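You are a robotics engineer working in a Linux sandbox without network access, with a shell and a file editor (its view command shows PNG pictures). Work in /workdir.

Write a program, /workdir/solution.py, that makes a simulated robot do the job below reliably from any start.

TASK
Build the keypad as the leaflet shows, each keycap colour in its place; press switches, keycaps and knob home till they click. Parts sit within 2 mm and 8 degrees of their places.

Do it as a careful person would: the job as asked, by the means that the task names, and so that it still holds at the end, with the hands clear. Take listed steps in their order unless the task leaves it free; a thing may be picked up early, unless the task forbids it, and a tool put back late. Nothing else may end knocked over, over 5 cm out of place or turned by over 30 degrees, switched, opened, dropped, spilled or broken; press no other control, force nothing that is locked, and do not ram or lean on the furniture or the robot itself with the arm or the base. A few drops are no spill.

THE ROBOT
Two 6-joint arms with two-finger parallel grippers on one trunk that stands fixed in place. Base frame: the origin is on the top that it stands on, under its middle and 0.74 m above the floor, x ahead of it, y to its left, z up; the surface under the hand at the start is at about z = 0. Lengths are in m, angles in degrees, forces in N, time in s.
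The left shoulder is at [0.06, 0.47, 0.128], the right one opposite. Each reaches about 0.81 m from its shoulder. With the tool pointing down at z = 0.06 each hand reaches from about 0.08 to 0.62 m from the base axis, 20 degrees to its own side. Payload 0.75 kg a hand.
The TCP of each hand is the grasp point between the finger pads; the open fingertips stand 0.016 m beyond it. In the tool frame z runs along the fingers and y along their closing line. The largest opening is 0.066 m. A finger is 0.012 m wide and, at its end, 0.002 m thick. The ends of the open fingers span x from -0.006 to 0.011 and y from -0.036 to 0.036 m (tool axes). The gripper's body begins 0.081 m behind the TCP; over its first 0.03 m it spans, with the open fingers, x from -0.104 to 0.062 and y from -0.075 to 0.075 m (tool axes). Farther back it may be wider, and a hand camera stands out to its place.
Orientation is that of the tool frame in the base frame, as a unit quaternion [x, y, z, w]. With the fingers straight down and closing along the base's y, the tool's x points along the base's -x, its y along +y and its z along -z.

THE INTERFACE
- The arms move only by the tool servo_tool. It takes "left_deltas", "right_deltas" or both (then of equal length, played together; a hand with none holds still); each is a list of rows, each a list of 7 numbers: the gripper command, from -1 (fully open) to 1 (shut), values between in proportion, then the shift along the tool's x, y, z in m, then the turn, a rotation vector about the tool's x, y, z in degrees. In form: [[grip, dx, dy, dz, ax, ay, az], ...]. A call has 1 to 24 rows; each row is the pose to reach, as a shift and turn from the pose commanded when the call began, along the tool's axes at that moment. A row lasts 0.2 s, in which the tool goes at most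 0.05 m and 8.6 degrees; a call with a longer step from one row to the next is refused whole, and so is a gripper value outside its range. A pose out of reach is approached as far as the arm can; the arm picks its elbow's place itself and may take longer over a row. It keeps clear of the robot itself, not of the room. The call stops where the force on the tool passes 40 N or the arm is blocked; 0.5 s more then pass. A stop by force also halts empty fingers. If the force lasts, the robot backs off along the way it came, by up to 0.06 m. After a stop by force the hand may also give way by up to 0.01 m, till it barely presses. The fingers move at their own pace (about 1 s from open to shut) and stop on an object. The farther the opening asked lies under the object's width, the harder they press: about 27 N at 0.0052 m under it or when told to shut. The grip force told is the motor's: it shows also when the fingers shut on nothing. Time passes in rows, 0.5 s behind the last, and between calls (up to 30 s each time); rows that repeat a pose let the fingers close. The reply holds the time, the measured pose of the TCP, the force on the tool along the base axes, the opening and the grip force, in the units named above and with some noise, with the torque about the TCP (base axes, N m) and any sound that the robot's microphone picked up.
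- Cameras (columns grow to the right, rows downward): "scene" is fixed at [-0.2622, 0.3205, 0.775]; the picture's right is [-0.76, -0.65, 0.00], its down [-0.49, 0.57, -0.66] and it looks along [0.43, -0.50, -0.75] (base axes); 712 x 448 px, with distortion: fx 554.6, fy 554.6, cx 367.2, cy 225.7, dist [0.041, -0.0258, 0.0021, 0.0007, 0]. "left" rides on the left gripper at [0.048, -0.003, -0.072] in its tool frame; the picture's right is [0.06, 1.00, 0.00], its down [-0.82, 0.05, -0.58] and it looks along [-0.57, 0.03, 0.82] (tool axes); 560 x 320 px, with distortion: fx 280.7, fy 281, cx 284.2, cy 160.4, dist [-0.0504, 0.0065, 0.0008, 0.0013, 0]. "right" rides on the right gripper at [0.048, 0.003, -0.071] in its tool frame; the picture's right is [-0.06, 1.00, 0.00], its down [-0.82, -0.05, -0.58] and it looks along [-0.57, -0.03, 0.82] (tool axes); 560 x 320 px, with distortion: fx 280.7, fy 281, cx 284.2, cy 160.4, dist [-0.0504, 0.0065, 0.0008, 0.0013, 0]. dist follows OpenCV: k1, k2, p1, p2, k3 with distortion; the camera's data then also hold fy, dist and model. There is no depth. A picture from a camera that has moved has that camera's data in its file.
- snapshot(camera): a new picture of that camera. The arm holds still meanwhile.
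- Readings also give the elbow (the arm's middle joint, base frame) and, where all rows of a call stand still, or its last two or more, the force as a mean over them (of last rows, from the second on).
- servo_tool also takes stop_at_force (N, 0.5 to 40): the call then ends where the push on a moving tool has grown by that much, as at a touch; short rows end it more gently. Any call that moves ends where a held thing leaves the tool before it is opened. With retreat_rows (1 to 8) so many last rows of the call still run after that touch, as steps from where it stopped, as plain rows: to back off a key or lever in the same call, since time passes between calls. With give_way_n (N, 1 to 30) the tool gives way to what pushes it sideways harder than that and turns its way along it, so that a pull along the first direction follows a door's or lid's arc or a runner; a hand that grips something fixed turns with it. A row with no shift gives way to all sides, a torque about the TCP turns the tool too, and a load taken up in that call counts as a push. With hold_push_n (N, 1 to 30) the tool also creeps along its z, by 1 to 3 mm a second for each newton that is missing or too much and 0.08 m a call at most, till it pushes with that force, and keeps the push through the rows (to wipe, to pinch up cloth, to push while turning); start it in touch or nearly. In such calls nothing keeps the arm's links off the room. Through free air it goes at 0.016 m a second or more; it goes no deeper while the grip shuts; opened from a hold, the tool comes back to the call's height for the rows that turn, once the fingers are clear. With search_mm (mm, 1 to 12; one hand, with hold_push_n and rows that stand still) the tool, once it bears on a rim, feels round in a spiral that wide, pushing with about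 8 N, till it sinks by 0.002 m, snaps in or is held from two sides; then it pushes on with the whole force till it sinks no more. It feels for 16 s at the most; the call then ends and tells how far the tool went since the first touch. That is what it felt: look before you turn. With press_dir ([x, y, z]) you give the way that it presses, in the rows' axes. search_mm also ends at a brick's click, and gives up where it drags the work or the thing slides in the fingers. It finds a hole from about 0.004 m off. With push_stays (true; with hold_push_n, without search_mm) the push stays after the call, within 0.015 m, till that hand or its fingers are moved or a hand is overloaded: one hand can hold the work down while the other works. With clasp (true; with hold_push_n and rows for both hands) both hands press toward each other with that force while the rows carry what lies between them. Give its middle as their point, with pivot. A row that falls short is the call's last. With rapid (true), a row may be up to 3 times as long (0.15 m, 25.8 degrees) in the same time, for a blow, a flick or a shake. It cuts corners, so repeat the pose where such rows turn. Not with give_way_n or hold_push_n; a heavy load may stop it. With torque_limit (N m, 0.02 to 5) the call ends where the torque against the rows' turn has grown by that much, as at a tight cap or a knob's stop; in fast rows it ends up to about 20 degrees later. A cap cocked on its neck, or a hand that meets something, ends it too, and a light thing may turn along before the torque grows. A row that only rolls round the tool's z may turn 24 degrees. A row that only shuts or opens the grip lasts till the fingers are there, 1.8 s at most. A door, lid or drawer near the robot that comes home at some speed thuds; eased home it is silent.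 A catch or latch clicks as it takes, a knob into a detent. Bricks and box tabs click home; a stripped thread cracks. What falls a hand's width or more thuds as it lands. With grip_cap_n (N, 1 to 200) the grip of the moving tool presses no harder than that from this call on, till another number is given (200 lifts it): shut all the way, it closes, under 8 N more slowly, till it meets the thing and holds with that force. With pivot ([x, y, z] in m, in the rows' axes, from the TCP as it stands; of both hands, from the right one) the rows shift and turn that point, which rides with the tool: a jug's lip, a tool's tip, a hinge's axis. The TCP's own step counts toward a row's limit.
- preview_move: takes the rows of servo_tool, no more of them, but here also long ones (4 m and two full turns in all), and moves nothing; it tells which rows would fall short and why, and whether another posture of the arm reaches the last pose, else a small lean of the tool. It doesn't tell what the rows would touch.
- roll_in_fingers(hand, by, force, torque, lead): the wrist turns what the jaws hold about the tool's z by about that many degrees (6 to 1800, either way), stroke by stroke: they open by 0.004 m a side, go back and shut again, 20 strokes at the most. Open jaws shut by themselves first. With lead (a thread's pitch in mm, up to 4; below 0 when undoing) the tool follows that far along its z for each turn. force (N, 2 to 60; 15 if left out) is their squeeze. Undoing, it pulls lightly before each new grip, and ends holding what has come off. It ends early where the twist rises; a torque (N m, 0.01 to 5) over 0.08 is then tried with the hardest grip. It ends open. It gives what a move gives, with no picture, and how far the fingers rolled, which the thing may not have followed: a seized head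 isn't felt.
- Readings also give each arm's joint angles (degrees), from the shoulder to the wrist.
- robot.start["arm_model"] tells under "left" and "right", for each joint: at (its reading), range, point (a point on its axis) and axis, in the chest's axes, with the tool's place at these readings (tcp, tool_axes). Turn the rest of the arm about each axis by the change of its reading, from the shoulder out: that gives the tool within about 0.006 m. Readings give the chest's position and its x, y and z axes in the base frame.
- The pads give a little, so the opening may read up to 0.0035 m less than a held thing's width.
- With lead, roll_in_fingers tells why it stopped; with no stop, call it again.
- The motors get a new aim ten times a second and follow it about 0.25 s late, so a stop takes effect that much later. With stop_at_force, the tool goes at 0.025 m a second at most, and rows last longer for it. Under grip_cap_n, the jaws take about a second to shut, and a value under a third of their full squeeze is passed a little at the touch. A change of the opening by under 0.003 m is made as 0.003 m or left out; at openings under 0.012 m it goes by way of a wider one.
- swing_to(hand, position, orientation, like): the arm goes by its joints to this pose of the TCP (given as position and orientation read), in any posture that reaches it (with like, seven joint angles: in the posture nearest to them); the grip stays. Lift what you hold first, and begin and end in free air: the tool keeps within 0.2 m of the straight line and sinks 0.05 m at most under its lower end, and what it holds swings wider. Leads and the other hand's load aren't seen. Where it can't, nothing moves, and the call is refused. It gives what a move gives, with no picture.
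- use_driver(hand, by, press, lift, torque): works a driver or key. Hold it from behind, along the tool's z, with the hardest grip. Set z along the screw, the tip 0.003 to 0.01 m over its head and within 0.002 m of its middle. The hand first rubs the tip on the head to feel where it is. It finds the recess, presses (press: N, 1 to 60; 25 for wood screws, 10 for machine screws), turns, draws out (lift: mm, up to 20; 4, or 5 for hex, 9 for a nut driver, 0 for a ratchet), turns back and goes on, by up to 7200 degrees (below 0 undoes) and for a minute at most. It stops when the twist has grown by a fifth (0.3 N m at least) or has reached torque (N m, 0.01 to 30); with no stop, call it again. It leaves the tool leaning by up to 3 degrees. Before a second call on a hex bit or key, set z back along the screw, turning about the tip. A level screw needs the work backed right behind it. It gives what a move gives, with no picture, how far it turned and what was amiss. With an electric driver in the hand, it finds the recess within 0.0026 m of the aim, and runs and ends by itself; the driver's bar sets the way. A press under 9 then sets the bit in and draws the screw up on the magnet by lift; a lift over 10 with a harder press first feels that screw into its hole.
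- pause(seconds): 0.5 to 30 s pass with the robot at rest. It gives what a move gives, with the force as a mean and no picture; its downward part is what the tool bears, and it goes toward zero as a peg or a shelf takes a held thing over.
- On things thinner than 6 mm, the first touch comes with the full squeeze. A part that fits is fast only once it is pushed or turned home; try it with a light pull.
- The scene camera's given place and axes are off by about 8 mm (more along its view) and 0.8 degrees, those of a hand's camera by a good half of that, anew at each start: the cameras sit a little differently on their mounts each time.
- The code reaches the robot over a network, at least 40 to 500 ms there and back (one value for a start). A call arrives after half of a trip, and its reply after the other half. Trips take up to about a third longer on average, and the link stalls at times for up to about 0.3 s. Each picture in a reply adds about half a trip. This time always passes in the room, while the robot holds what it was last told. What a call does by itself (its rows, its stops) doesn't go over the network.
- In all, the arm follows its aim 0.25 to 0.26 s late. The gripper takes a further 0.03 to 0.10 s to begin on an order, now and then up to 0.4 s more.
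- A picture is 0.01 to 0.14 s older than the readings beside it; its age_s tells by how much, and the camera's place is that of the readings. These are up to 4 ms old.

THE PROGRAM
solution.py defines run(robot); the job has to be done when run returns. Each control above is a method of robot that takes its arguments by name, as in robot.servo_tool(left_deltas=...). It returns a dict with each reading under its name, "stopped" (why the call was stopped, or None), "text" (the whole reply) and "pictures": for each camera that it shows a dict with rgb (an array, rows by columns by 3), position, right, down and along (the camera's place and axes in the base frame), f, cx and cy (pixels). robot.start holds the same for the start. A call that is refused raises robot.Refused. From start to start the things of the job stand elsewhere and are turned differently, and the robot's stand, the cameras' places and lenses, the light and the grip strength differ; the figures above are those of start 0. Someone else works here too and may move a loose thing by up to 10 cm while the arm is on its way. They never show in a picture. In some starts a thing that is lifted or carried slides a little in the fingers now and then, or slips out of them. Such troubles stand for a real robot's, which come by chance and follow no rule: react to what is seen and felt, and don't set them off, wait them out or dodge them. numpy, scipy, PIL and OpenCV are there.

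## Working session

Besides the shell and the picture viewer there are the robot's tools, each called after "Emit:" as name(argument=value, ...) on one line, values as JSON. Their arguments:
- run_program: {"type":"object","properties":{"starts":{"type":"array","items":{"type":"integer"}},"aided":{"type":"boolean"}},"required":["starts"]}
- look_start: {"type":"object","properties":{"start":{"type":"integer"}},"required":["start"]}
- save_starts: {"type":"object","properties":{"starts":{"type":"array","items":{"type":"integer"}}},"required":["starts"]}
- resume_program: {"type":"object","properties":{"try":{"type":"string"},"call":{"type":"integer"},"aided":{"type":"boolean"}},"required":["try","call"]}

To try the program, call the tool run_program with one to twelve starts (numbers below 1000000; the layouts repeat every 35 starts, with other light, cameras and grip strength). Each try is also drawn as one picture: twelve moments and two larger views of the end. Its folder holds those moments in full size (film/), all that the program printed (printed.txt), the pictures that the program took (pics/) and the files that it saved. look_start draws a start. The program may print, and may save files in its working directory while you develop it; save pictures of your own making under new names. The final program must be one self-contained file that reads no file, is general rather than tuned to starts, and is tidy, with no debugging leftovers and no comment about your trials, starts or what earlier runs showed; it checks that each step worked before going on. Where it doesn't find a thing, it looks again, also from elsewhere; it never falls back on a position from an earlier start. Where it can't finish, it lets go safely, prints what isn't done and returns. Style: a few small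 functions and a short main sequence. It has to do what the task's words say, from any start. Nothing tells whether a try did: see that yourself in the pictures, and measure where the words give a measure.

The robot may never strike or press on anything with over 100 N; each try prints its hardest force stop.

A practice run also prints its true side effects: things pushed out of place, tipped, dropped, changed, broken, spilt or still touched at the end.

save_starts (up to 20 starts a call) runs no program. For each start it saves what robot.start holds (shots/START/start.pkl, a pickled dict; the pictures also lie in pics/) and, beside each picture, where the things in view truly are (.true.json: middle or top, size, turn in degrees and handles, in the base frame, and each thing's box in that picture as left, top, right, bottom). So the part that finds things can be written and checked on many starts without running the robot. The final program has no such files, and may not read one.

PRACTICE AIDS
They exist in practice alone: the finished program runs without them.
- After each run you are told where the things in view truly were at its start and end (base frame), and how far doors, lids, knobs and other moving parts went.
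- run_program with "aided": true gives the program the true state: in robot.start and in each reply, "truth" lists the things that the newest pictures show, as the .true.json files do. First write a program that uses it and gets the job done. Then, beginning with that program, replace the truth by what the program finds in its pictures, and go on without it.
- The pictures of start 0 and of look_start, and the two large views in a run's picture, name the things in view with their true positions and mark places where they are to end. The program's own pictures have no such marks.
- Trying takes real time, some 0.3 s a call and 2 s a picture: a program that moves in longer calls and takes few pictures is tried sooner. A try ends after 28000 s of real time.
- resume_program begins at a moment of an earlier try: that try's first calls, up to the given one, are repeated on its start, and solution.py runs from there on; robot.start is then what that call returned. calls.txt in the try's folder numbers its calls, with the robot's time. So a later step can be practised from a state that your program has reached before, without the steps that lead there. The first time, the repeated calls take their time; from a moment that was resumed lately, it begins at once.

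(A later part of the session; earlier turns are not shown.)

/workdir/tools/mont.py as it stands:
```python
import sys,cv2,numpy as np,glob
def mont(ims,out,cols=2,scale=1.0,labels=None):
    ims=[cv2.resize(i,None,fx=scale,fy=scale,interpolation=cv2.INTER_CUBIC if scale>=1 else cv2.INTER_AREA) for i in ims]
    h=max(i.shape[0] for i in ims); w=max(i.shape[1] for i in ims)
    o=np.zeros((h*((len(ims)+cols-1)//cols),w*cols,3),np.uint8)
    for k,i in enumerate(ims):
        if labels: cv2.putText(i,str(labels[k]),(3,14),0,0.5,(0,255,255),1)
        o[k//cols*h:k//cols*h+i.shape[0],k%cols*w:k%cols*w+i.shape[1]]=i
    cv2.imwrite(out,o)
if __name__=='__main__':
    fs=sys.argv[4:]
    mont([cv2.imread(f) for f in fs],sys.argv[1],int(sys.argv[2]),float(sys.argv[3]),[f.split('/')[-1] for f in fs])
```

```bash
cd /workdir; ls; ls src tools runs; cat src/10_kin.py src/20_shapes.py
```

```text
out
pics
runs
shots
solution.py
src
start0
tools
runs:
002_start1
004_start1
005_start1
006_start2
007_start2
008_start0
009_start11
009_start3
010_start10
010_start4
011_start10
011_start11
011_start26
011_start34
012_start11
012_start34
013_start11
013_start34
014_start10
014_start11
014_start34

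src:
10_kin.py
20_shapes.py
30_vision.py
40_arm.py
50_room.py

tools:
base.py
build.sh
cal1.py
cal2.py
cal3.py
cal4.py
common.py
dev.py
fing.py
fric.py
fric2.py
fric3.py
fric4.py
kin.py
lags.py
lg.py
mont.py
need.py
noise.py
plot.py
prev.py
prev2.py
prev3.py
shape.py
sheet.py
stats.py
t_core.py
top.py
v0.py
x1.py
x2.py
x3.py
x4.py
import itertools

import cv2
import numpy as np
from scipy.spatial import ConvexHull
from scipy.spatial.transform import Rotation

MM = 0.001
DEG = np.pi / 180


# ---------------------------------------------------------------- poses

def pose(position=(0, 0, 0), rotation=None):
    matrix = np.eye(4)
    matrix[:3, 3] = position
    if rotation is not None:
        matrix[:3, :3] = rotation
    return matrix


def about_y(angle):
    c, s = np.cos(angle), np.sin(angle)
    return np.array([[c, 0, s], [0, 1, 0], [-s, 0, c]])


def about_z(angle):
    c, s = np.cos(angle), np.sin(angle)
    return np.array([[c, -s, 0], [s, c, 0], [0, 0, 1]])


def flat(x, y, yaw, z=0.0):
    """The pose of something that stands level."""
    return pose((x, y, z), about_z(yaw))


def from_twist(twist):
    return pose(twist[:3], cv2.Rodrigues(np.array(twist[3:], float))[0])


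def to_twist(matrix):
    return np.r_[matrix[:3, 3], Rotation.from_matrix(matrix[:3, :3]).as_rotvec()]


def inverse(matrix):
    rotation = matrix[:3, :3].T
    return pose(-rotation @ matrix[:3, 3], rotation)


def apply(matrix, points):
    return np.asarray(points) @ matrix[:3, :3].T + matrix[:3, 3]


def raised(matrix, height):
    return pose((0, 0, height)) @ matrix


def heading(matrix):
    return np.arctan2(matrix[1, 0], matrix[0, 0])


def pointing_down(position, yaw, tilt=0.0):
    """A tool pose whose camera faces along yaw; tilt swings the fingers that way too."""
    return pose(position, about_z(yaw) @ about_y(np.pi - tilt))


# ---------------------------------------------------------------- kinematics

UPPER_ARM = np.array([0.05955, 0.0, 0.3])
FOREARM = 0.3
WRIST_TO_TCP = 0.1998


def forward(shoulder, q):
    """The tool's pose at the joint angles q; all roll joints count anticlockwise."""
    upper = about_z(q[0]) @ about_y(q[1])
    fore = upper @ about_y(q[2])
    tool = fore @ about_z(q[3]) @ about_y(q[4]) @ about_z(q[5])
    return pose(shoulder + upper @ UPPER_ARM + fore[:, 2] * FOREARM + tool[:, 2] * WRIST_TO_TCP, tool)


def backward(shoulder, tool):
    """The elbow-up joint angles for a tool pose, or None beyond reach."""
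    wrist = tool[:3, 3] - tool[:3, 2] * WRIST_TO_TCP - shoulder
    upper, span = np.linalg.norm(UPPER_ARM), np.linalg.norm(wrist)
    if not 0.03 < span < upper + FOREARM:
        return None
    lean = np.arccos(wrist[2] / span)
    first = lean - np.arccos((upper ** 2 + span ** 2 - FOREARM ** 2) / (2 * upper * span))
    second = lean + np.arccos((FOREARM ** 2 + span ** 2 - upper ** 2) / (2 * FOREARM * span))
    swing, lift = np.arctan2(wrist[1], wrist[0]), first - np.arctan2(UPPER_ARM[0], UPPER_ARM[2])
    rest = (about_z(swing) @ about_y(second)).T @ tool[:3, :3]
    return np.array([swing, lift, second - lift, np.arctan2(rest[1, 2], rest[0, 2]),
                     np.arccos(np.clip(rest[2, 2], -1, 1)), np.arctan2(rest[2, 1], -rest[2, 0])])


def jacobian(shoulder, q):
    """The tool's twist, in its own axes, for a turn of each joint."""
    back = inverse(forward(shoulder, q))
    return np.array([to_twist(back @ forward(shoulder, q + step)) for step in np.eye(6) * 1e-6]).T / 1e-6


def fused_joints(shoulder, q, tool):
    """The joint angles that agree best with both the rounded joint readings and the tool's reading."""
    weights = 0.033 * DEG / np.repeat([0.1 * MM, 0.06 * DEG], 3)
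    slopes = jacobian(shoulder, q) * weights[:, None]
    miss = weights * to_twist(inverse(forward(shoulder, q)) @ tool)
    return q + np.linalg.solve(slopes.T @ slopes + np.eye(6), slopes.T @ miss)


# ---------------------------------------------------------------- shapes (sizes in mm)

def rectangle(width, depth, z, x=0.0, y=0.0):
    return np.array([[x + i * width / 2, y + j * depth / 2, z] for i, j in ((-1, -1), (1, -1), (1, 1), (-1, 1))])


def square(size, z, x=0.0, y=0.0):
    return rectangle(size, size, z, x, y)


def circle(diameter, z, x=0.0, y=0.0, corners=24):
    angles = np.arange(corners) * 2 * np.pi / corners
    return np.c_[x + np.cos(angles) * diameter / 2, y + np.sin(angles) * diameter / 2, np.full(corners, z)]


def outline(*rings):
    return [edge for ring in rings for edge in zip(ring, np.roll(ring, -1, axis=0))]


class Shape:
    """Edges, sampled as points with directions, and the convex solids that can hide them."""

    def __init__(self, edges, solids=(), spacing=1.5):
        self.edges, self.solids = np.array(edges, float), [np.array(solid, float) for solid in solids]
        starts, spans = self.edges[:, 0], self.edges[:, 1] - self.edges[:, 0]
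        lengths = np.linalg.norm(spans, axis=1)
        counts = np.maximum(lengths // spacing - 1, 1).astype(int)
        self.edge_of = np.repeat(np.arange(len(counts)), counts)
        shares = np.concatenate([(np.arange(count) + 1) / (count + 1) for count in counts])
        self.points = (starts[self.edge_of] + spans[self.edge_of] * shares[:, None]) * MM
        self.along = (spans / lengths[:, None])[self.edge_of]
        self.faces = [np.unique(ConvexHull(solid * MM).equations.round(7), axis=0) for solid in self.solids]

    def unhidden(self, eye):
        """Which points have a free line of sight to the eye."""
        free = np.ones(len(self.points), bool)
        for faces in self.faces:
            near = self.points @ faces[:, :3].T + faces[:, 3] + 0.05 * MM
            far = eye @ faces[:, :3].T + faces[:, 3]
            crossing = near / (near - far + 1e-12)
            enters = np.where(near > 0, np.where(far > 0, 2, crossing), 0).max(axis=1)
            leaves = np.where((near <= 0) & (far > 0), crossing, 1).min(axis=1)
            free &= enters >= leaves
        return free


def switch_shape():
    foot, flange, waist, top = square(14, 0), square(15.5, 4.9), square(15.2, 8.8), square(12.5, 10.8)
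    return Shape(outline(foot, flange, top, square(7, 10.85)) + list(zip(foot, square(14, 4.6))) + list(zip(flange, waist)),
                 [np.r_[foot, square(14, 4.9)], np.r_[flange, waist, top], np.r_[square(3.5, 10.8), square(3.5, 15)]])


def cap_shape():
    foot, top = square(18, 0), square(15.5, 10.1)
    return Shape(outline(foot, top) + list(zip(foot, top)), [np.r_[foot, top]])


def knob_shape():
    foot, top = circle(26, 0), circle(25, 16)
    return Shape(outline(foot, top), [np.r_[foot, top]])


PLATE = 18.0
SOCKETS = [(x, y) for y in (20, -20) for x in (-46, -21, 4)]
SHAFT = (43, -10)


def case_shape(seated=()):
    """The case with parts on it, given as pairs of a shape and its offset."""
    top = rectangle(132, 78, PLATE)
    edges = outline(top, rectangle(32, 14, PLATE, 42.5, 22), *[square(14.35, PLATE, x, y) for x, y in SOCKETS])
    solids = [np.r_[circle(6, PLATE, *SHAFT, 8), circle(6, 32, *SHAFT, 8)], np.r_[top, rectangle(132, 78, 0)]]
    for shape, offset in seated:
        edges += list(shape.edges + offset)
        solids += [solid + offset for solid in shape.solids]
    return Shape(edges, solids, spacing=2.2)


# A finger as the hand's camera sees it, y counted outward from its pad: flank, two tip corners, inner edge.
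FINGER = np.array([[14.03, 16.63, -15.87], [8.41, 0.09, 16.32], [-1.59, -0.15, 15.13], [-20.18, 5.06, -35.0]])
TIPS = np.array([3.4, 0.0, 15.8]) * MM


def finger_outline(width, side):
    return (FINGER + (0, width / MM / 2, 0)) * (1, side, 1)


def fingers_shape(width):
    outlines = [finger_outline(width, side) for side in (-1, 1)]
    return Shape([edge for corners in outlines for edge in zip(corners, corners[1:])])
```

```bash
cd /workdir; cat src/30_vision.py
```

```text
# ---------------------------------------------------------------- pictures

DIRECTIONS = 12


def camera_pose(picture):
    axes = np.array([picture["right"], picture["down"], picture["along"]]).T
    return pose(picture["position"], Rotation.from_matrix(axes).as_matrix())


def sample(image, pixels):
    pixels = np.asarray(pixels, np.float32)
    return cv2.remap(image, pixels[..., 0], pixels[..., 1], cv2.INTER_CUBIC, borderMode=cv2.BORDER_REPLICATE)


def edge_maps(image, clear):
    """For each of several directions across an edge: how clearly each pixel shows such an edge."""
    smooth = cv2.GaussianBlur(image, (0, 0), 0.8)
    across, down = cv2.Sobel(smooth, -1, 1, 0) / 8, cv2.Sobel(smooth, -1, 0, 1) / 8
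    total = np.sum(across ** 2 + down ** 2, axis=2)
    angles = np.arange(DIRECTIONS) * np.pi / DIRECTIONS
    shares = [np.sum((across * np.cos(a) + down * np.sin(a)) ** 2, axis=2) / (total + 1e-3) for a in angles]
    strength = np.sqrt(total) / (np.sqrt(total) + 8)
    return [np.where(clear, share ** 4 * strength - 0.27 * strength, 0).astype(np.float32) for share in shares]


def shifted_scores(maps, pixels, normals, low, size):
    """How well edge points match the maps at every shift from low on, as a table of that size."""
    bins = np.round(np.arctan2(normals[:, 1], normals[:, 0]) * DIRECTIONS / np.pi).astype(int) % DIRECTIONS
    scores = np.zeros((size[1], size[0]), np.float32)
    height, width = maps[0].shape
    for (u, v), direction in zip(np.round(pixels + low).astype(int), bins):
        left, top, right, bottom = max(u, 0), max(v, 0), min(u + size[0], width), min(v + size[1], height)
        if left < right and top < bottom:
            scores[top - v:bottom - v, left - u:right - u] += maps[direction][top:bottom, left:right]
    return scores


class Shot:
    """A picture from a hand's camera, with the joint readings that go with it."""

    def __init__(self, arm, picture):
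        self.arm = arm
        self.image = picture["rgb"].astype(np.float32)
        self.focal, self.centre = np.array([picture["f"], picture["fy"]]), np.array([picture["cx"], picture["cy"]])
        self.distortion = picture["dist"]
        self.q = arm.q
        self.clear = np.zeros(self.image.shape[:2], np.uint8)
        self.clear[3:-3, 3:-3] = 1
        self._maps = None

    def project(self, points):
        k1, k2, p1, p2, _ = self.distortion
        x, y = np.moveaxis(np.clip(points[..., :2] / np.maximum(points[..., 2:], 0.01), -1.6, 1.6), -1, 0)
        r2 = x * x + y * y
        gain = 1 + k1 * r2 + k2 * r2 * r2
        bent = (x * gain + 2 * p1 * x * y + p2 * (r2 + 2 * x * x), y * gain + p1 * (r2 + 2 * y * y) + 2 * p2 * x * y)
        return np.stack(bent, axis=-1) * self.focal + self.centre

    def shows(self, pixels):
        u, v = np.moveaxis(np.clip(np.round(pixels).astype(int), 0, np.array(self.clear.shape[::-1]) - 1), -1, 0)
        return self.clear[v, u] > 0

    def cover(self, polygon, border=5):
        polygon = [np.round(polygon).astype(np.int32)]
        cv2.fillPoly(self.clear, polygon, 0)
        cv2.polylines(self.clear, polygon, True, 0, border)
        self._maps = None

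    def cover_fingers(self):
        for side in (-1, 1):
            corners = finger_outline(self.arm.width, side)
            pixels = self.project(apply(inverse(self.arm.mount()), corners * MM))
            flank, _, _, inner = pixels
            below = inner + 3 * (inner - pixels[2])
            self.cover(np.r_[[flank + (600 * side, 0)], pixels, [below, below + (900 * side, 0)]], border=7)

    def maps(self):
        if self._maps is None:
            self._maps = edge_maps(self.image, self.clear > 0)
        return self._maps

    def trace(self, shape, view):
        """Where a shape's points fall, the directions across their edges, and which are unhidden."""
        points = apply(view, shape.points)
        pixels = self.project(points)
        along = self.project(points + shape.along @ view[:3, :3].T * MM) - pixels
        lengths = np.linalg.norm(along, axis=1)
        broadside = lengths * points[:, 2] > 0.2 * MM * self.focal[0]
        normals = along[:, ::-1] * (1, -1) / (lengths[:, None] + 1e-9)
        return pixels, normals, broadside & shape.unhidden(inverse(view)[:3, 3])

    def nearest_edges(self, pixels, normals, reach):
        """How far along its normal the clearest edge lies from each pixel, and its contrast."""
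        steps = np.arange(-reach - 1.5, reach + 1.6, 0.5)
        lines = pixels[:, None] + normals[:, None] * steps[:, None]
        sideways = normals[:, None, ::-1] * (1, -1)
        colours = sum(sample(self.image, lines + sideways * side) for side in (-1, 0, 1)) / 3
        contrast = np.linalg.norm(colours[:, 4:] - colours[:, :-4], axis=2)
        before, middle, after, steps = contrast[:, :-2], contrast[:, 1:-1], contrast[:, 2:], steps[3:-3]
        merit = ((middle >= before) & (middle >= after)) * np.minimum(middle, 40) * np.exp(-(steps / reach) ** 2)
        best = np.arange(len(pixels)), merit.argmax(axis=1)
        bend = np.minimum(before[best] - 2 * middle[best] + after[best], -1e-6)
        offsets = steps[best[1]] + np.clip(0.25 * (before[best] - after[best]) / bend, -0.5, 0.5)
        return offsets, np.where(merit[best] > 0, middle[best], 0)


# ---------------------------------------------------------------- fitting shapes

class Fit:
    """A shape's pose in a picture: the expected view, bent by a twist until its edges match."""

    PIXEL_NOISE, EDGE_BIAS = 0.3, 0.2

    def __init__(self, shot, shape, view, prior, twist, reaches=(3.5, 2.5, 2.0, 1.5, 1.5)):
        self.twist, self.covariance, self.support, self.matched = twist, prior, 0.0, 0
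        certainty = np.linalg.inv(prior)
        for reach in reaches:
            self.view = view @ from_twist(self.twist)
            pixels, normals, seen = shot.trace(shape, self.view)
            seen &= shot.shows(pixels)
            if seen.sum() < 8:
                self.support, self.matched = 0.0, 0
                return
            offsets, contrast = shot.nearest_edges(pixels[seen], normals[seen], reach)
            slopes = self.slopes(shot, shape.points[seen], normals[seen])
            misses = offsets
            for _ in range(3):
                weights = self.weights(shape.edge_of[seen], contrast, misses / (0.3 * reach))
                self.covariance = np.linalg.inv(slopes.T @ (slopes * weights[:, None]) + certainty)
                step = self.covariance @ (slopes.T @ (weights * offsets) - certainty @ self.twist)
                misses = offsets - slopes @ step
            self.view = self.view @ from_twist(step)
            self.twist = to_twist(inverse(view) @ self.view)
        self.matched = np.sum((np.abs(misses) < 0.8) & (contrast > 10))
        self.support = self.matched / seen.sum()

    def slopes(self, shot, points, normals):
        """How far each edge point moves across its edge for each component of a twist."""
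        placed = apply(self.view, points)
        pull = np.c_[normals, -np.sum(normals * placed[:, :2], axis=1) / placed[:, 2]] * shot.focal[0] / placed[:, 2:]
        pull = pull @ self.view[:3, :3]
        return np.c_[pull, np.cross(points, pull)]

    def weights(self, edge_of, contrast, misses):
        """Faint and stray points count less, and the points of one edge share an error."""
        weights = np.clip((contrast - 6) / 20, 0, 1) / (1 + misses ** 2) ** 2 / self.PIXEL_NOISE ** 2
        return weights / (1 + np.bincount(edge_of, weights)[edge_of] * self.EDGE_BIAS ** 2)


def rough_twists(shot, shape, view, prior, tries=40, keep=3):
    """The twists within the prior at which the shape lies best on the picture's edges."""
    pixels, _, seen = shot.trace(shape, view)
    inside = np.all((pixels > -30) & (pixels < np.array(shot.clear.shape[::-1]) + 30), axis=1) & seen
    if inside.sum() < 8:
        return []
    middle = shape.points[inside].mean(axis=0)
    slide = np.array([shot.project(apply(view @ from_twist(step), middle)) for step in np.eye(6) * 1e-5])
    slide = (slide - shot.project(apply(view, middle))).T / 1e-5
    spread = slide @ prior @ slide.T
    to_shift = prior @ slide.T @ np.linalg.inv(spread)
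    reach = int(min(3.5 * np.sqrt(spread.diagonal().max()) + 2, 60))
    shifts = np.mgrid[-reach:reach + 1, -reach:reach + 1][::-1].reshape(2, -1).T
    unlikely = 0.002 * inside.sum() * np.sum(shifts @ np.linalg.inv(spread + np.eye(2)) * shifts, axis=1)
    draws = np.random.default_rng(0).multivariate_normal(np.zeros(6), 1.5 * prior, tries)
    found = []
    for twist in [np.zeros(6), *(draws - draws @ slide.T @ to_shift.T)]:
        pixels, normals, seen = shot.trace(shape, view @ from_twist(twist))
        scores = shifted_scores(shot.maps(), pixels[seen], normals[seen], -reach, (2 * reach + 1,) * 2).ravel() - unlikely
        start = view @ from_twist(twist + to_shift @ shifts[scores.argmax()])
        wanted = shot.project(apply(view @ from_twist(twist), middle)) + shifts[scores.argmax()]
        start[:2, 3] += (wanted - shot.project(apply(start, middle))) * apply(start, middle)[2] / shot.focal
        found.append((scores.max(), to_twist(inverse(view) @ start)))
    return [twist for _, twist in sorted(found, key=lambda item: -item[0])[:keep]]


def best_fit(shot, shape, view, prior, tries=12):
    starts = [np.zeros(6)] + rough_twists(shot, shape, view, prior, tries)
    return max((Fit(shot, shape, view, prior, twist) for twist in starts), key=lambda fit: fit.matched * fit.support)


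# ---------------------------------------------------------------- what is known

class Estimate:
    """One Kalman filter for the errors of both arms and the places of all things."""

    def __init__(self):
        self.mean, self.covariance = np.zeros(0), np.zeros((0, 0))

    def add(self, spread):
        index = len(self.mean) + np.arange(len(spread))
        self.mean, self.covariance = np.pad(self.mean, (0, len(spread))), np.pad(self.covariance, (0, len(spread)))
        self.blur(index, spread)
        return index

    def blur(self, index, spread):
        self.covariance[index, index] += np.square(spread)

    def restart(self, index, spread):
        self.mean[index] = self.covariance[index] = self.covariance[:, index] = 0
        self.blur(index, spread)

    def predict(self, placing, index):
        """A pose that depends on these entries, the covariance of its twist, and that with all entries."""
        expected = placing(self.mean)
        back, slopes = inverse(expected), np.zeros((6, len(self.mean)))
        for entry in index:
            change = back @ placing(self.mean + 1e-6 * (np.arange(len(self.mean)) == entry))
            slopes[:, entry] = np.r_[change[:3, 3], change[2, 1], change[0, 2], change[1, 0]] / 1e-6
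        return expected, slopes @ self.covariance @ slopes.T, self.covariance @ slopes.T

    def correct(self, prior, link, twist, posterior):
        gain = link @ np.linalg.inv(prior)
        self.mean = self.mean + gain @ twist
        self.covariance = self.covariance - gain @ (prior - posterior) @ gain.T


def spread(sideways, height, lean, turn):
    """Standard deviations for a twist, from mm and degrees."""
    return np.array([sideways * MM, sideways * MM, height * MM, lean * DEG, lean * DEG, turn * DEG])


class Thing:
    """Something with a known shape, placed in the base frame or, while held, in a tool's frame."""

    SLACK = np.diag(spread(0.1, 0.2, 0.15, 0.05) ** 2)

    def __init__(self, estimate, shape):
        self.estimate, self.shape = estimate, shape
        self.index = estimate.add(np.zeros(6))
        self.origin, self.holder = np.eye(4), None

    def put(self, origin, doubt, holder=None):
        self.origin, self.holder = origin, holder
        self.estimate.restart(self.index, doubt)

    def place(self, state=None):
        return self.origin @ from_twist((self.estimate.mean if state is None else state)[self.index])

    def expected_in(self, shot):
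        def view(state):
            camera = shot.arm.mount(state) if self.holder else shot.arm.camera(shot.q, state)
            return inverse(camera) @ self.place(state)

        view, prior, link = self.estimate.predict(view, np.r_[shot.arm.index, self.index])
        return view, prior + self.SLACK, link

    def observe(self, shot, support=0.5, tries=12):
        """Learns from the thing's look in a picture; gives the fit, or None if it is not where expected."""
        view, prior, link = self.expected_in(shot)
        fit = best_fit(shot, self.shape, view, prior, tries)
        if fit.support < support or fit.matched < 15 or fit.twist @ np.linalg.solve(prior, fit.twist) > 40:
            return None
        self.estimate.correct(prior, link, fit.twist, fit.covariance)
        return fit
```

```bash
cd /workdir; cat src/40_arm.py src/50_room.py
```

```text
# ---------------------------------------------------------------- the arms

OPENING = 0.066


class Arm:
    """One arm. Poses are true ones; joint angles are those that the motors read."""

    ROW_SHIFT, ROW_TURN, MOST_ROWS = 0.035, 8.0 * DEG, 24
    OFFSETS = np.array([1.2, 1.2, 1.2, 2.0, 2.0, 2.5]) * DEG
    FLEX = np.array([3.0, 2.0, 1.0]) * DEG
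    MOUNT = spread(4, 6, 0.5, 0.5)

    def __init__(self, robot, side, estimate):
        self.robot, self.side, self.estimate = robot, side, estimate
        self.outward = 1 if side == "left" else -1
        self.shoulder = np.array([0.06, 0.47 * self.outward, 0.128])
        self.index = estimate.add(np.r_[self.OFFSETS, self.FLEX, self.MOUNT])
        self.learnt_lag = np.zeros((2, 6))
        self.grip, self.q, self.clicks = -1.0, None, 0
        self.read(robot.start)
        self.command = self.q
        self.given_mount = inverse(forward(self.shoulder, self.q)) @ camera_pose(robot.start["pictures"][side])
        self.mount_readings = []

    # what the readings mean

    def errors(self, q, state=None):
        own = (self.estimate.mean if state is None else state)[self.index]
        fore = np.sin(q[1] + q[2])
        loads = (0.3 * (np.sin(q[1] + 0.2) + fore) - 0.35, fore - 0.95, np.sin(q[1] + q[2] + q[4]))
        return own[:6] + np.insert(own[6:9] * loads, (0, 2, 3), 0)

    def tool(self, q=None, state=None):
        q = self.q if q is None else q
        return forward(self.shoulder, q + self.errors(q, state))

    def mount(self, state=None):
        return self.given_mount @ from_twist((self.estimate.mean if state is None else state)[self.index[9:]])

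    def camera(self, q, state=None):
        return self.tool(q, state) @ self.mount(state)

    def joints_for(self, tool):
        q = backward(self.shoulder, tool)
        return None if q is None else q - self.errors(q - self.errors(q))

    def read(self, reply):
        side = self.side
        tool = pose(reply[side + "_position"], Rotation.from_quat(reply[side + "_orientation"]).as_matrix())
        q = fused_joints(self.shoulder, np.radians(np.delete(reply[side + "_joint angles"], 2)), tool)
        if self.q is not None:
            moved = min(np.abs(q - self.q)[:5].max(), 0.6) + 0.1 * abs(q[5] - self.q[5])
            self.estimate.blur(self.index[:6], np.full(6, 0.1 * DEG * np.sqrt(moved)))
        self.q, self.width = q, reply[side + "_gripper_width"]
        self.force = np.array(reply[side + "_wrist_force"])
        self.clicks += "heard: snap" in reply["text"]

    def snapshot(self):
        """A picture; its camera's place is read back into joint angles by the usual offset between the two."""
        picture = self.robot.snapshot(camera=self.side)["pictures"][self.side]
        tool = camera_pose(picture) @ inverse(self.given_mount)
        self.mount_readings.append(to_twist(inverse(forward(self.shoulder, self.q)) @ tool))
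        self.q = backward(self.shoulder, tool @ inverse(from_twist(np.median(self.mount_readings, axis=0))))
        return Shot(self, picture)

    def look(self):
        shot = self.snapshot()
        shot.cover_fingers()
        return shot

    # moving

    def lag(self, q, direction):
        """How far each joint stays from its command after turning in a direction (+1, -1, or 0 at rest)."""
        reach = 0.3 * (np.sin(q[1] + 0.2) + np.sin(q[1] + q[2]))
        usual = np.array([[-0.22, 1.7 * reach - 0.75, -0.3, -0.3, -0.3, -0.3], [0.25, 4.8 * reach, 0.8, 0.3, 0.35, 0.3]])
        forth, back = usual * DEG + self.learnt_lag
        return (forth + back + direction * (forth - back)) / 2

    def rows(self, commands):
        back = inverse(forward(self.shoulder, self.command))
        twists = [to_twist(back @ forward(self.shoulder, q)) for q in commands]
        return [[self.grip, *twist[:3].tolist(), *np.degrees(twist[3:]).tolist()] for twist in twists]

    def send(self, commands, **options):
        """Plays joint commands, one a row; gives the last reply."""
        for first in range(0, len(commands), self.MOST_ROWS):
            batch = commands[first:first + self.MOST_ROWS]
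            reply = self.robot.servo_tool(**{self.side + "_deltas": self.rows(batch)}, **options)
            self.read(reply)
            self.command = batch[-1]
            if reply["stopped"] or "out of reach" in reply["text"]:
                self.command = self.q
                break
        return reply

    def steps(self, start, end, shift):
        """Joint angles from start to end, in steps that fit a row."""
        marks = [forward(self.shoulder, q) for q in np.linspace(start, end, 5)]
        twists = np.array([to_twist(inverse(a) @ b) for a, b in zip(marks, marks[1:])])
        need = max(np.linalg.norm(twists[:, :3], axis=1).max() / shift, np.linalg.norm(twists[:, 3:], axis=1).max() / self.ROW_TURN)
        return list(np.linspace(start, end, int(4.2 * need) + 2)[1:])

    def follow(self, route, shift=ROW_SHIFT, **options):
        """Goes through joint angles, leading each joint by its friction, and eases into the last."""
        path = [self.q]
        for goal in route:
            path += self.steps(path[-1], goal, shift)
        path[-1:] = [path[-2] + (path[-1] - path[-2]) * share for share in (0.6, 0.9, 1.0)]
        direction, commands, anchor = np.zeros(6), [self.command], self.q
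        for q in path[1:]:
            turned = np.abs(q - anchor) > 0.03 * DEG
            direction, anchor = np.where(turned, np.sign(q - anchor), direction), np.where(turned, q, anchor)
            commands += self.steps(commands[-1], q - self.lag(q, direction), 0.047)
        reply = self.send(commands[1:], **options)
        if not reply["stopped"] and not options:
            self.learn_lag(direction, np.abs(path[-1] - path[0]), self.q - path[-1])
        return reply

    def learn_lag(self, direction, travel, miss):
        gain = np.where(travel > 0.3 * DEG, 0.7, 0.4) * (np.abs(miss) < 1.5 * DEG)
        self.learnt_lag += gain * miss * np.array([np.where(direction == sign, 1, 0.25) for sign in (1, -1)])

    def move(self, tool, shift=0.012, **options):
        """A short, straight move."""
        return self.follow([self.joints_for(tool)], shift, **options)

    def shift(self, by, rows=2, **options):
        """Moves the command without turning it, which the motors follow most smoothly."""
        start = forward(self.shoulder, self.command)
        return self.send([backward(self.shoulder, pose(by * share) @ start) for share in np.linspace(0, 1, rows + 1)[1:]], **options)

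    def set_opening(self, width):
        self.grip = float(np.clip(1 - 2 * width / OPENING, -1, 1))

    def open_to(self, width):
        self.set_opening(width)
        return self.send([self.command])

    def swing(self, tool):
        """A free move by the joints, which also makes the commanded pose known."""
        quaternion = Rotation.from_matrix(tool[:3, :3]).as_quat()
        self.read(self.robot.swing_to(hand=self.side, position=tool[:3, 3].tolist(), orientation=quaternion.tolist()))
        self.command = backward(self.shoulder, tool)

    def calibrate_mount(self):
        """Finds where the camera truly sits, from the look of the fingers."""
        fingers = Thing(self.estimate, None)
        fingers.put(np.eye(4), np.zeros(6), holder=self)
        for width in (0.02, 0.044, OPENING):
            self.open_to(width)
            fingers.shape = fingers_shape(self.width)
            fingers.observe(self.snapshot(), tries=40)


# ---------------------------------------------------------------- keeping clear

CRUISE = 0.058
BODY = np.array([(x, side * y, z) for side in (-1, 1) for x, y, z in (
    (-104, 22, -85), (-104, 22, -125), (62, 20, -68), (62, 20, -110), (25, 75, -81), (-25, 75, -81),
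    (25, 75, -111), (-25, 75, -111), (35, 35, -200), (-35, 35, -200))]) * MM
FINGER_BACK = np.array([(x, side * y, z) for side in (-1, 1) for x, y, z in (
    (9, 2.5, 16), (-3, 2.5, 16), (11, 9, 1), (-8, 9, 1), (14, 17, -16), (-14, 17, -16), (15, 38, -42))]) * MM
LEAFLET_LEAN, LEAFLET_HEIGHT = 27 * DEG, 0.265


def tips_at(point, yaw, tilt=0.0):
    """The tool pose that has the fingertips at a point."""
    return pointing_down(point, yaw, tilt) @ pose(-TIPS)


def lifted(tool, height):
    return raised(tool, max(0.0, height - apply(tool, TIPS)[2]))


class Room:
    """What the arms must keep clear of: their own bases, the mast, the wall, the leaflet and the table."""

    WALL = -0.572
    MOST_SWING = 75.5 * DEG

    def __init__(self):
        self.leaflet, self.leaflet_half_width = flat(0.395, 0.0, 0.0), 0.6

    def margin(self, arm, tool, opening):
        """Roughly how many metres a pose has to spare; below zero it is not to be used."""
        q = arm.joints_for(tool)
        if q is None:
            return -1.0
        fingers = FINGER_BACK + np.sign(FINGER_BACK) * (0, opening / 2, 0)
        body = apply(tool, BODY)
        hand = np.r_[body, apply(tool, fingers)]
        upper_arm = about_z(q[0]) @ about_y(q[1])[:, 2]
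        offsets = hand - arm.shoulder
        x, y, z = apply(inverse(self.leaflet), hand).T
        return min(
            (self.MOST_SWING + arm.outward * q[0]) * 1.0, (50 * DEG - arm.outward * q[0]) * 0.3,
            (q[2] - 32 * DEG) * 0.1, (75 * DEG - abs(q[3])) * 0.1, (168 * DEG - abs(q[5])) * 0.1,
            (q[4] - 15 * DEG) * 0.1, (120 * DEG - q[4]) * 0.1,
            np.maximum(np.hypot(*offsets[:, :2].T) - 0.121, hand[:, 2] - 0.1).min(),
            np.linalg.norm(offsets - np.outer(np.clip(offsets @ upper_arm, 0, 0.3), upper_arm), axis=1).min() - 0.06,
            np.hypot(hand[:, 0] + 0.2 * hand[:, 2], hand[:, 1]).min() - 0.055,
            min(hand[:, 1].min(), arm.shoulder[1] + 0.3 * upper_arm[1] - 0.04) - self.WALL,
            np.max([z * np.sin(LEAFLET_LEAN) - x * np.cos(LEAFLET_LEAN), z - LEAFLET_HEIGHT,
                    np.abs(y) - self.leaflet_half_width], axis=0).min() - 0.006,
            body[:, 2].min() - 0.042)

    def level_path(self, arm, corners, height):
        """Joint angles through the corners, with the fingertips nowhere under the height."""
        path = [corners[0]]
        for start, end in zip(corners, corners[1:]):
            for q in np.linspace(start, end, 2 + int(np.abs(end - start)[:5].max() / (10 * DEG)))[1:]:
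                higher = arm.joints_for(lifted(arm.tool(q), height))
                path.append(q if higher is None else higher)
        return path

    def travel(self, arm, goal, height=CRUISE):
        """Rises, crosses by the freest of a few ways, and comes down to the goal."""
        start, end = (arm.joints_for(lifted(tool, height)) for tool in (arm.tool(), goal))
        start, middle = (arm.q if start is None else start), (arm.q + end) / 2
        ways = [[start, end]]
        for reach in (0.33, 0.27, 0.4):
            point = arm.shoulder * (1, 1, 0) + about_z(middle[0]) @ (reach, 0, height + 0.02)
            detour = arm.joints_for(tips_at(point, middle[0]))
            ways.append([start, np.r_[detour[:5], middle[5]], end])
            ways.append([start, np.r_[start[0], detour[1:5], start[5]], np.r_[end[0], detour[1:5], end[5]], end])
        paths = [self.level_path(arm, way, height) for way in ways]
        path = max(paths, key=lambda path: round(min(0.004, *(self.margin(arm, arm.tool(q), arm.width) for q in path)), 3))
        return arm.follow(path + [arm.joints_for(goal)])
```

```bash
cd /workdir; cat tools/build.sh tools/dev.py tools/common.py tools/x4.py tools/lg.py
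```

```text
#!/bin/bash
# usage: build.sh [dev tail]
cd /workdir
if [ -z "$1" ]; then cat src/*.py > solution.py; else cat src/*.py tools/dev.py "$@" > solution.py; fi
python -c "import ast;ast.parse(open('solution.py').read())" && wc -l solution.py


# ================================================================ development harness
import pickle, time
np.set_printoptions(suppress=True, linewidth=200, precision=2)
class Logged:
    def __init__(s, robot):
        s._r = robot; s.start = robot.start; s.Refused = robot.Refused; s.log = [('start', {}, robot.start)]; s.truth = {}; s.now = 0; s.n = 0
    def __getattr__(s, name):
        def call(**k):
            try: r = getattr(s._r, name)(**k)
            except s.Refused as e:
                s.log.append((name, k, ('refused', str(e)))); raise
            s.n += 1; s.now = r.get('time_s', s.now)
            c = dict(r); c['pictures'] = {n: dict(p, rgb=cv2.imencode('.png', p['rgb'])[1]) for n, p in r.get('pictures', {}).items()}
            s.log.append((name, k, c)); s.last = r
            return r
        return call
    def dump(s): pickle.dump(s.log, open('log.pkl', 'wb'))
def extra(reply):
    skip = ('time_s', 'left_', 'right_', 'chest', 'left joints', 'right joints', 'hardest press', 'stops so far')
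    return ' | '.join(l for l in reply['text'].split('\n') if l and not l.startswith(skip))
def show(m): return '%s rpy %s' % ((m[:3, 3] * 1e3).round(2), Rotation.from_matrix(m[:3, :3]).as_euler('xyz', degrees=True).round(2))
def overlay(shot, items, name=None, s=2):
    im = cv2.resize(shot.image[:, :, ::-1].astype(np.uint8), None, fx=s, fy=s, interpolation=cv2.INTER_CUBIC)
    for c in cv2.findContours(cv2.resize(shot.clear, None, fx=s, fy=s, interpolation=cv2.INTER_NEAREST), cv2.RETR_LIST, cv2.CHAIN_APPROX_NONE)[0]: cv2.polylines(im, [c], True, (255, 0, 255), 1)
    for shape, view in items:
        p, n, seen = shot.trace(shape, view); seen &= shot.shows(p)
        for u in p[seen]: cv2.circle(im, tuple(np.round(((u + .5) * s - .5) * 16).astype(int).tolist()), 12, (0, 255, 0), -1, cv2.LINE_AA, 4)
    if name: cv2.imwrite(name, im)
    return im
def report(tag, arm, r):
    print('%6.1f' % r['time_s'], tag, 'F', arm.force, 'w', arm.width, r[arm.side + '_finger_force'], extra(r))
class Lab:
    def __init__(s, robot):
        s.robot = robot; s.est = Estimate(); s.arm = Arm(robot, 'right', s.est); left = Arm(robot, 'left', s.est); s.room = Room(); s.seated = []
        left.swing(pointing_down((.36, .47, .25), 0)); s.arm.swing(pointing_down((.3, -.22, .16), .8)); s.arm.calibrate_mount()
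        s.room.leaflet = flat(.405, 0, 0)
        for lf in s.truth():
            if lf['name'] == 'keypad leaflet': s.room.leaflet = flat(*lf['centre'][:2], (lf['yaw'] + 90) * DEG) @ pose((-.0965, 0, 0)); s.room.leaflet_half_width = .22
        s.case = Thing(s.est, case_shape()); s.recase(10); c = s.case.place()[:3, 3]
        az = np.arctan2(c[1] + .47, c[0] - .06)
        for yaw, z, tilt in ((0, .1, 0), (80, .08, -10), (150, .1, 10), (40, .07, 10), (-60, .1, -10), (-140, .08, 0)):
            y = az + yaw * DEG; p = s.case.place()[:3, 3] + [.01 * np.cos(y), .01 * np.sin(y), z]
            if s.room.margin(s.arm, tips_at(p, y, tilt * DEG), .066) < 0: continue
            s.room.travel(s.arm, tips_at(p, y, tilt * DEG)); f = s.case.observe(s.arm.look(), tries=30)
            print('cal', f and (round(f.support, 2), f.twist * [1e3, 1e3, 1e3, 57, 57, 57]), s.est.mean[s.arm.index[:9]] / DEG)
            if not f: s.recase()
    def truth(s): s.robot.snapshot(camera='scene'); return s.robot.last['truth']
    def recase(s, d=5):
        c = [t for t in s.truth() if t['name'] == 'keypad case'][0]; s.case.put(flat(*c['centre'][:2], c['yaw'] * DEG), spread(d, .5, .05, 2)); print('recase')
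    def free(s, name, tilt=0):
        out = []
        for t in s.truth():
            if name in t['name'] and t['centre'][2] < .012 and t['tilt'] < 5 and t['centre'][1] < .2:
                best = (-1, 0)
                for k in range(4):
                    p = tips_at((*t['centre'][:2], .006), t['yaw'] * DEG + k * np.pi / 2, tilt); m = min(s.room.margin(s.arm, p, .04), s.room.margin(s.arm, raised(p, .05), .04))
                    if m > 0: best = max(best, (min(m, .004) + .004 - .001 * abs(s.arm.joints_for(p)[5]), k))
                if best[0] > 0: out.append((t, best[1]))
        return sorted(out, key=lambda o: np.linalg.norm(np.subtract(o[0]['centre'], s.case.place()[:3, 3])))
    def pick(s, name, shape, gz, size, tilt=0):
        arm = s.arm; part = Thing(s.est, shape); f = None
        for _ in range(3):
            fr = s.free(name, tilt)
            if not fr: break
            t, k = fr[0]; print('=====', t['name'], t['centre'])
            part.put(flat(*t['centre'][:2], t['yaw'] * DEG), spread(5, .2, .1, 3))
            grasp = tips_at((0, 0, gz * MM), k * np.pi / 2, tilt)
            arm.set_opening(size + .014)
            s.room.travel(arm, raised(part.place() @ grasp, .04)); f = part.observe(arm.look())
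            if f: break
        if not f: print('lost'); return None
        arm.move(raised(part.place() @ grasp, .012)); f = part.observe(arm.look())
        arm.move(part.place() @ grasp, .004); print('grasp err', show(inverse(part.place() @ grasp) @ arm.tool()))
        held = inverse(arm.tool()) @ part.place(); print('kin hold', show(inverse(held) @ pose(TIPS)))
        report('close', arm, arm.open_to(0))
        part.put(held, spread(1.5, 1, 2, 2), arm); f = part.observe(arm.look()); print('held', f and f.support, show(inverse(part.place()) @ pose(TIPS)))
        return part
def run(robot):
    robot = Logged(robot)
    try: experiment(robot)
    finally: robot.dump()
def experiment(robot):
    lab = Lab(robot); arm, est, case, room = lab.arm, lab.est, lab.case, lab.room; rng = np.random.default_rng(0); views = []
    for name in ('switch', 'keycap', 'knob'):
        fr = lab.free(name)
        if not fr: continue
        t = fr[0][0]; n = 0
        for i in range(200):
            yaw = rng.uniform(-np.pi, np.pi); tilt = (0, 15, 28, 38, -15, 28, 38, 0)[n] * DEG
            p = tips_at(np.r_[t['centre'][:2], .045] + about_z(yaw) @ (.01 - .03 * np.tan(tilt), rng.uniform(-.01, .01), 0), yaw, tilt)
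            if room.margin(arm, p, .066) < 0: continue
            room.travel(arm, p); s = arm.look(); case.observe(s); n += 1
            views.append((name, robot.n, arm.camera(s.q), case.place(), [u for u in robot.last['truth']], arm.mount(), arm.width))
            if n == 8: break
    pickle.dump(views, open('views.pkl', 'wb'))
    shape = switch_shape(); part = lab.pick('switch', shape, 6, .0155); xy = SOCKETS[1]
    socket = lambda: case.place() @ flat(xy[0] * MM, xy[1] * MM, 0, PLATE * MM)
    def goal(turn, h, off=(0, 0)): return socket() @ flat(off[0] * MM, off[1] * MM, turn, h * MM) @ inverse(part.place())
    turn = min([a for a in np.arange(4) * np.pi / 2 if abs((inverse(case.place()) @ goal(a, 0))[1, 1]) > .9], key=lambda a: abs(arm.joints_for(goal(a, 0))[5]))
    def rel(): return inverse(socket()) @ arm.tool() @ part.place() @ flat(0, 0, -turn)
    def sight(tag, own=True):
        s = arm.look(); f = own and part.observe(s)
        s.cover(cv2.convexHull(s.project(apply(part.expected_in(s)[0], np.vstack(shape.solids) * MM)).astype(np.float32))[:, 0])
        g = case.observe(s)
        print(robot.n, tag, f and round(f.support, 2), g and round(g.support, 2), 'rel', show(rel()), 'cam side', (inverse(case.place()) @ arm.tool())[:2, 0].round())
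        return g
    room.travel(arm, goal(turn, 22))
    if not sight('high'): lab.recase(); room.travel(arm, goal(turn, 22)); sight('high')
    side = (inverse(case.place()) @ arm.tool())[:2, 0].round()
    arm.move(goal(turn, 5, (0, 4)), .004); sight('mid', False)
    arm.move(goal(turn, -5, (0, 4)), .002); sight('touch', False); z0 = rel()[2, 3] / MM; guess = -z0 * .5 * -side
    print('z0', z0, 'guess', guess); pokes = []
    for i in range(24):
        off = guess + rng.normal(0, .45, 2)
        arm.move(goal(turn, z0 + 7.5, off), .004); arm.move(goal(turn, z0 + 4.5, off), .001); trace = [rel()[:3, 3] / MM - (*off, z0)]
        for h in (3, 1.7, .6):
            e = np.r_[off, z0 + h] - rel()[:3, 3] / MM; e[2] = min(e[2], -.3)
            arm.shift(case.place()[:3, :3] @ e * MM); trace.append(rel()[:3, 3] / MM - (*off, z0))
        pre = rel()[:3, 3] / MM; r = arm.shift(np.array([0, 0, (z0 - 2.8 - pre[2]) * MM]), 3); post = rel()[:3, 3] / MM
        est.blur(case.index, spread(.3, 0, 0, .2)); sight('', False); seen = rel()[:3, 3] / MM
        print('POKE off', off, 'trace', *trace, 'pre', pre, 'post', post, 'F', arm.force[2], extra(r)); pokes.append((off, trace, pre, post, seen, z0))
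    pickle.dump(pokes, open('pokes.pkl', 'wb'))
import pickle,cv2,numpy as np,sys,glob
sys.path.insert(0,'/workdir/tools')
from mont import mont
def load(run):
    L=pickle.load(open(glob.glob(f'/workdir/runs/{run}*/log.pkl')[0] if '/' not in run else run,'rb')); return L
def rgb(p): return cv2.imdecode(p['rgb'],1) if p['rgb'].ndim<3 else p['rgb']
def numbered(L):
    out={};n=0
    for name,k,r in L[1:]:
        if isinstance(r,tuple): continue
        n+=1; out[n]=(name,k,r)
    return out
def pic(N,n): return rgb(list(N[n][2]['pictures'].values())[0])[:,:,::-1].copy()
if __name__=='__main__':
    # run cols scale crop(x0,y0,x1,y1|all) numbers...
    N=numbered(load(sys.argv[1])); c=[0,0,800,500] if sys.argv[4]=='all' else list(map(int,sys.argv[4].split(','))); ns=[]
    for a in sys.argv[5:]:
        ns+=[n for n in range(int(a.split('-')[0]),int(a.split('-')[-1])+1) if n in N and N[n][0]=='snapshot']
    mont([pic(N,n)[c[1]:c[3],c[0]:c[2]].copy() for n in ns],'/workdir/out/m.png',int(sys.argv[2]),float(sys.argv[3]),ns)
```

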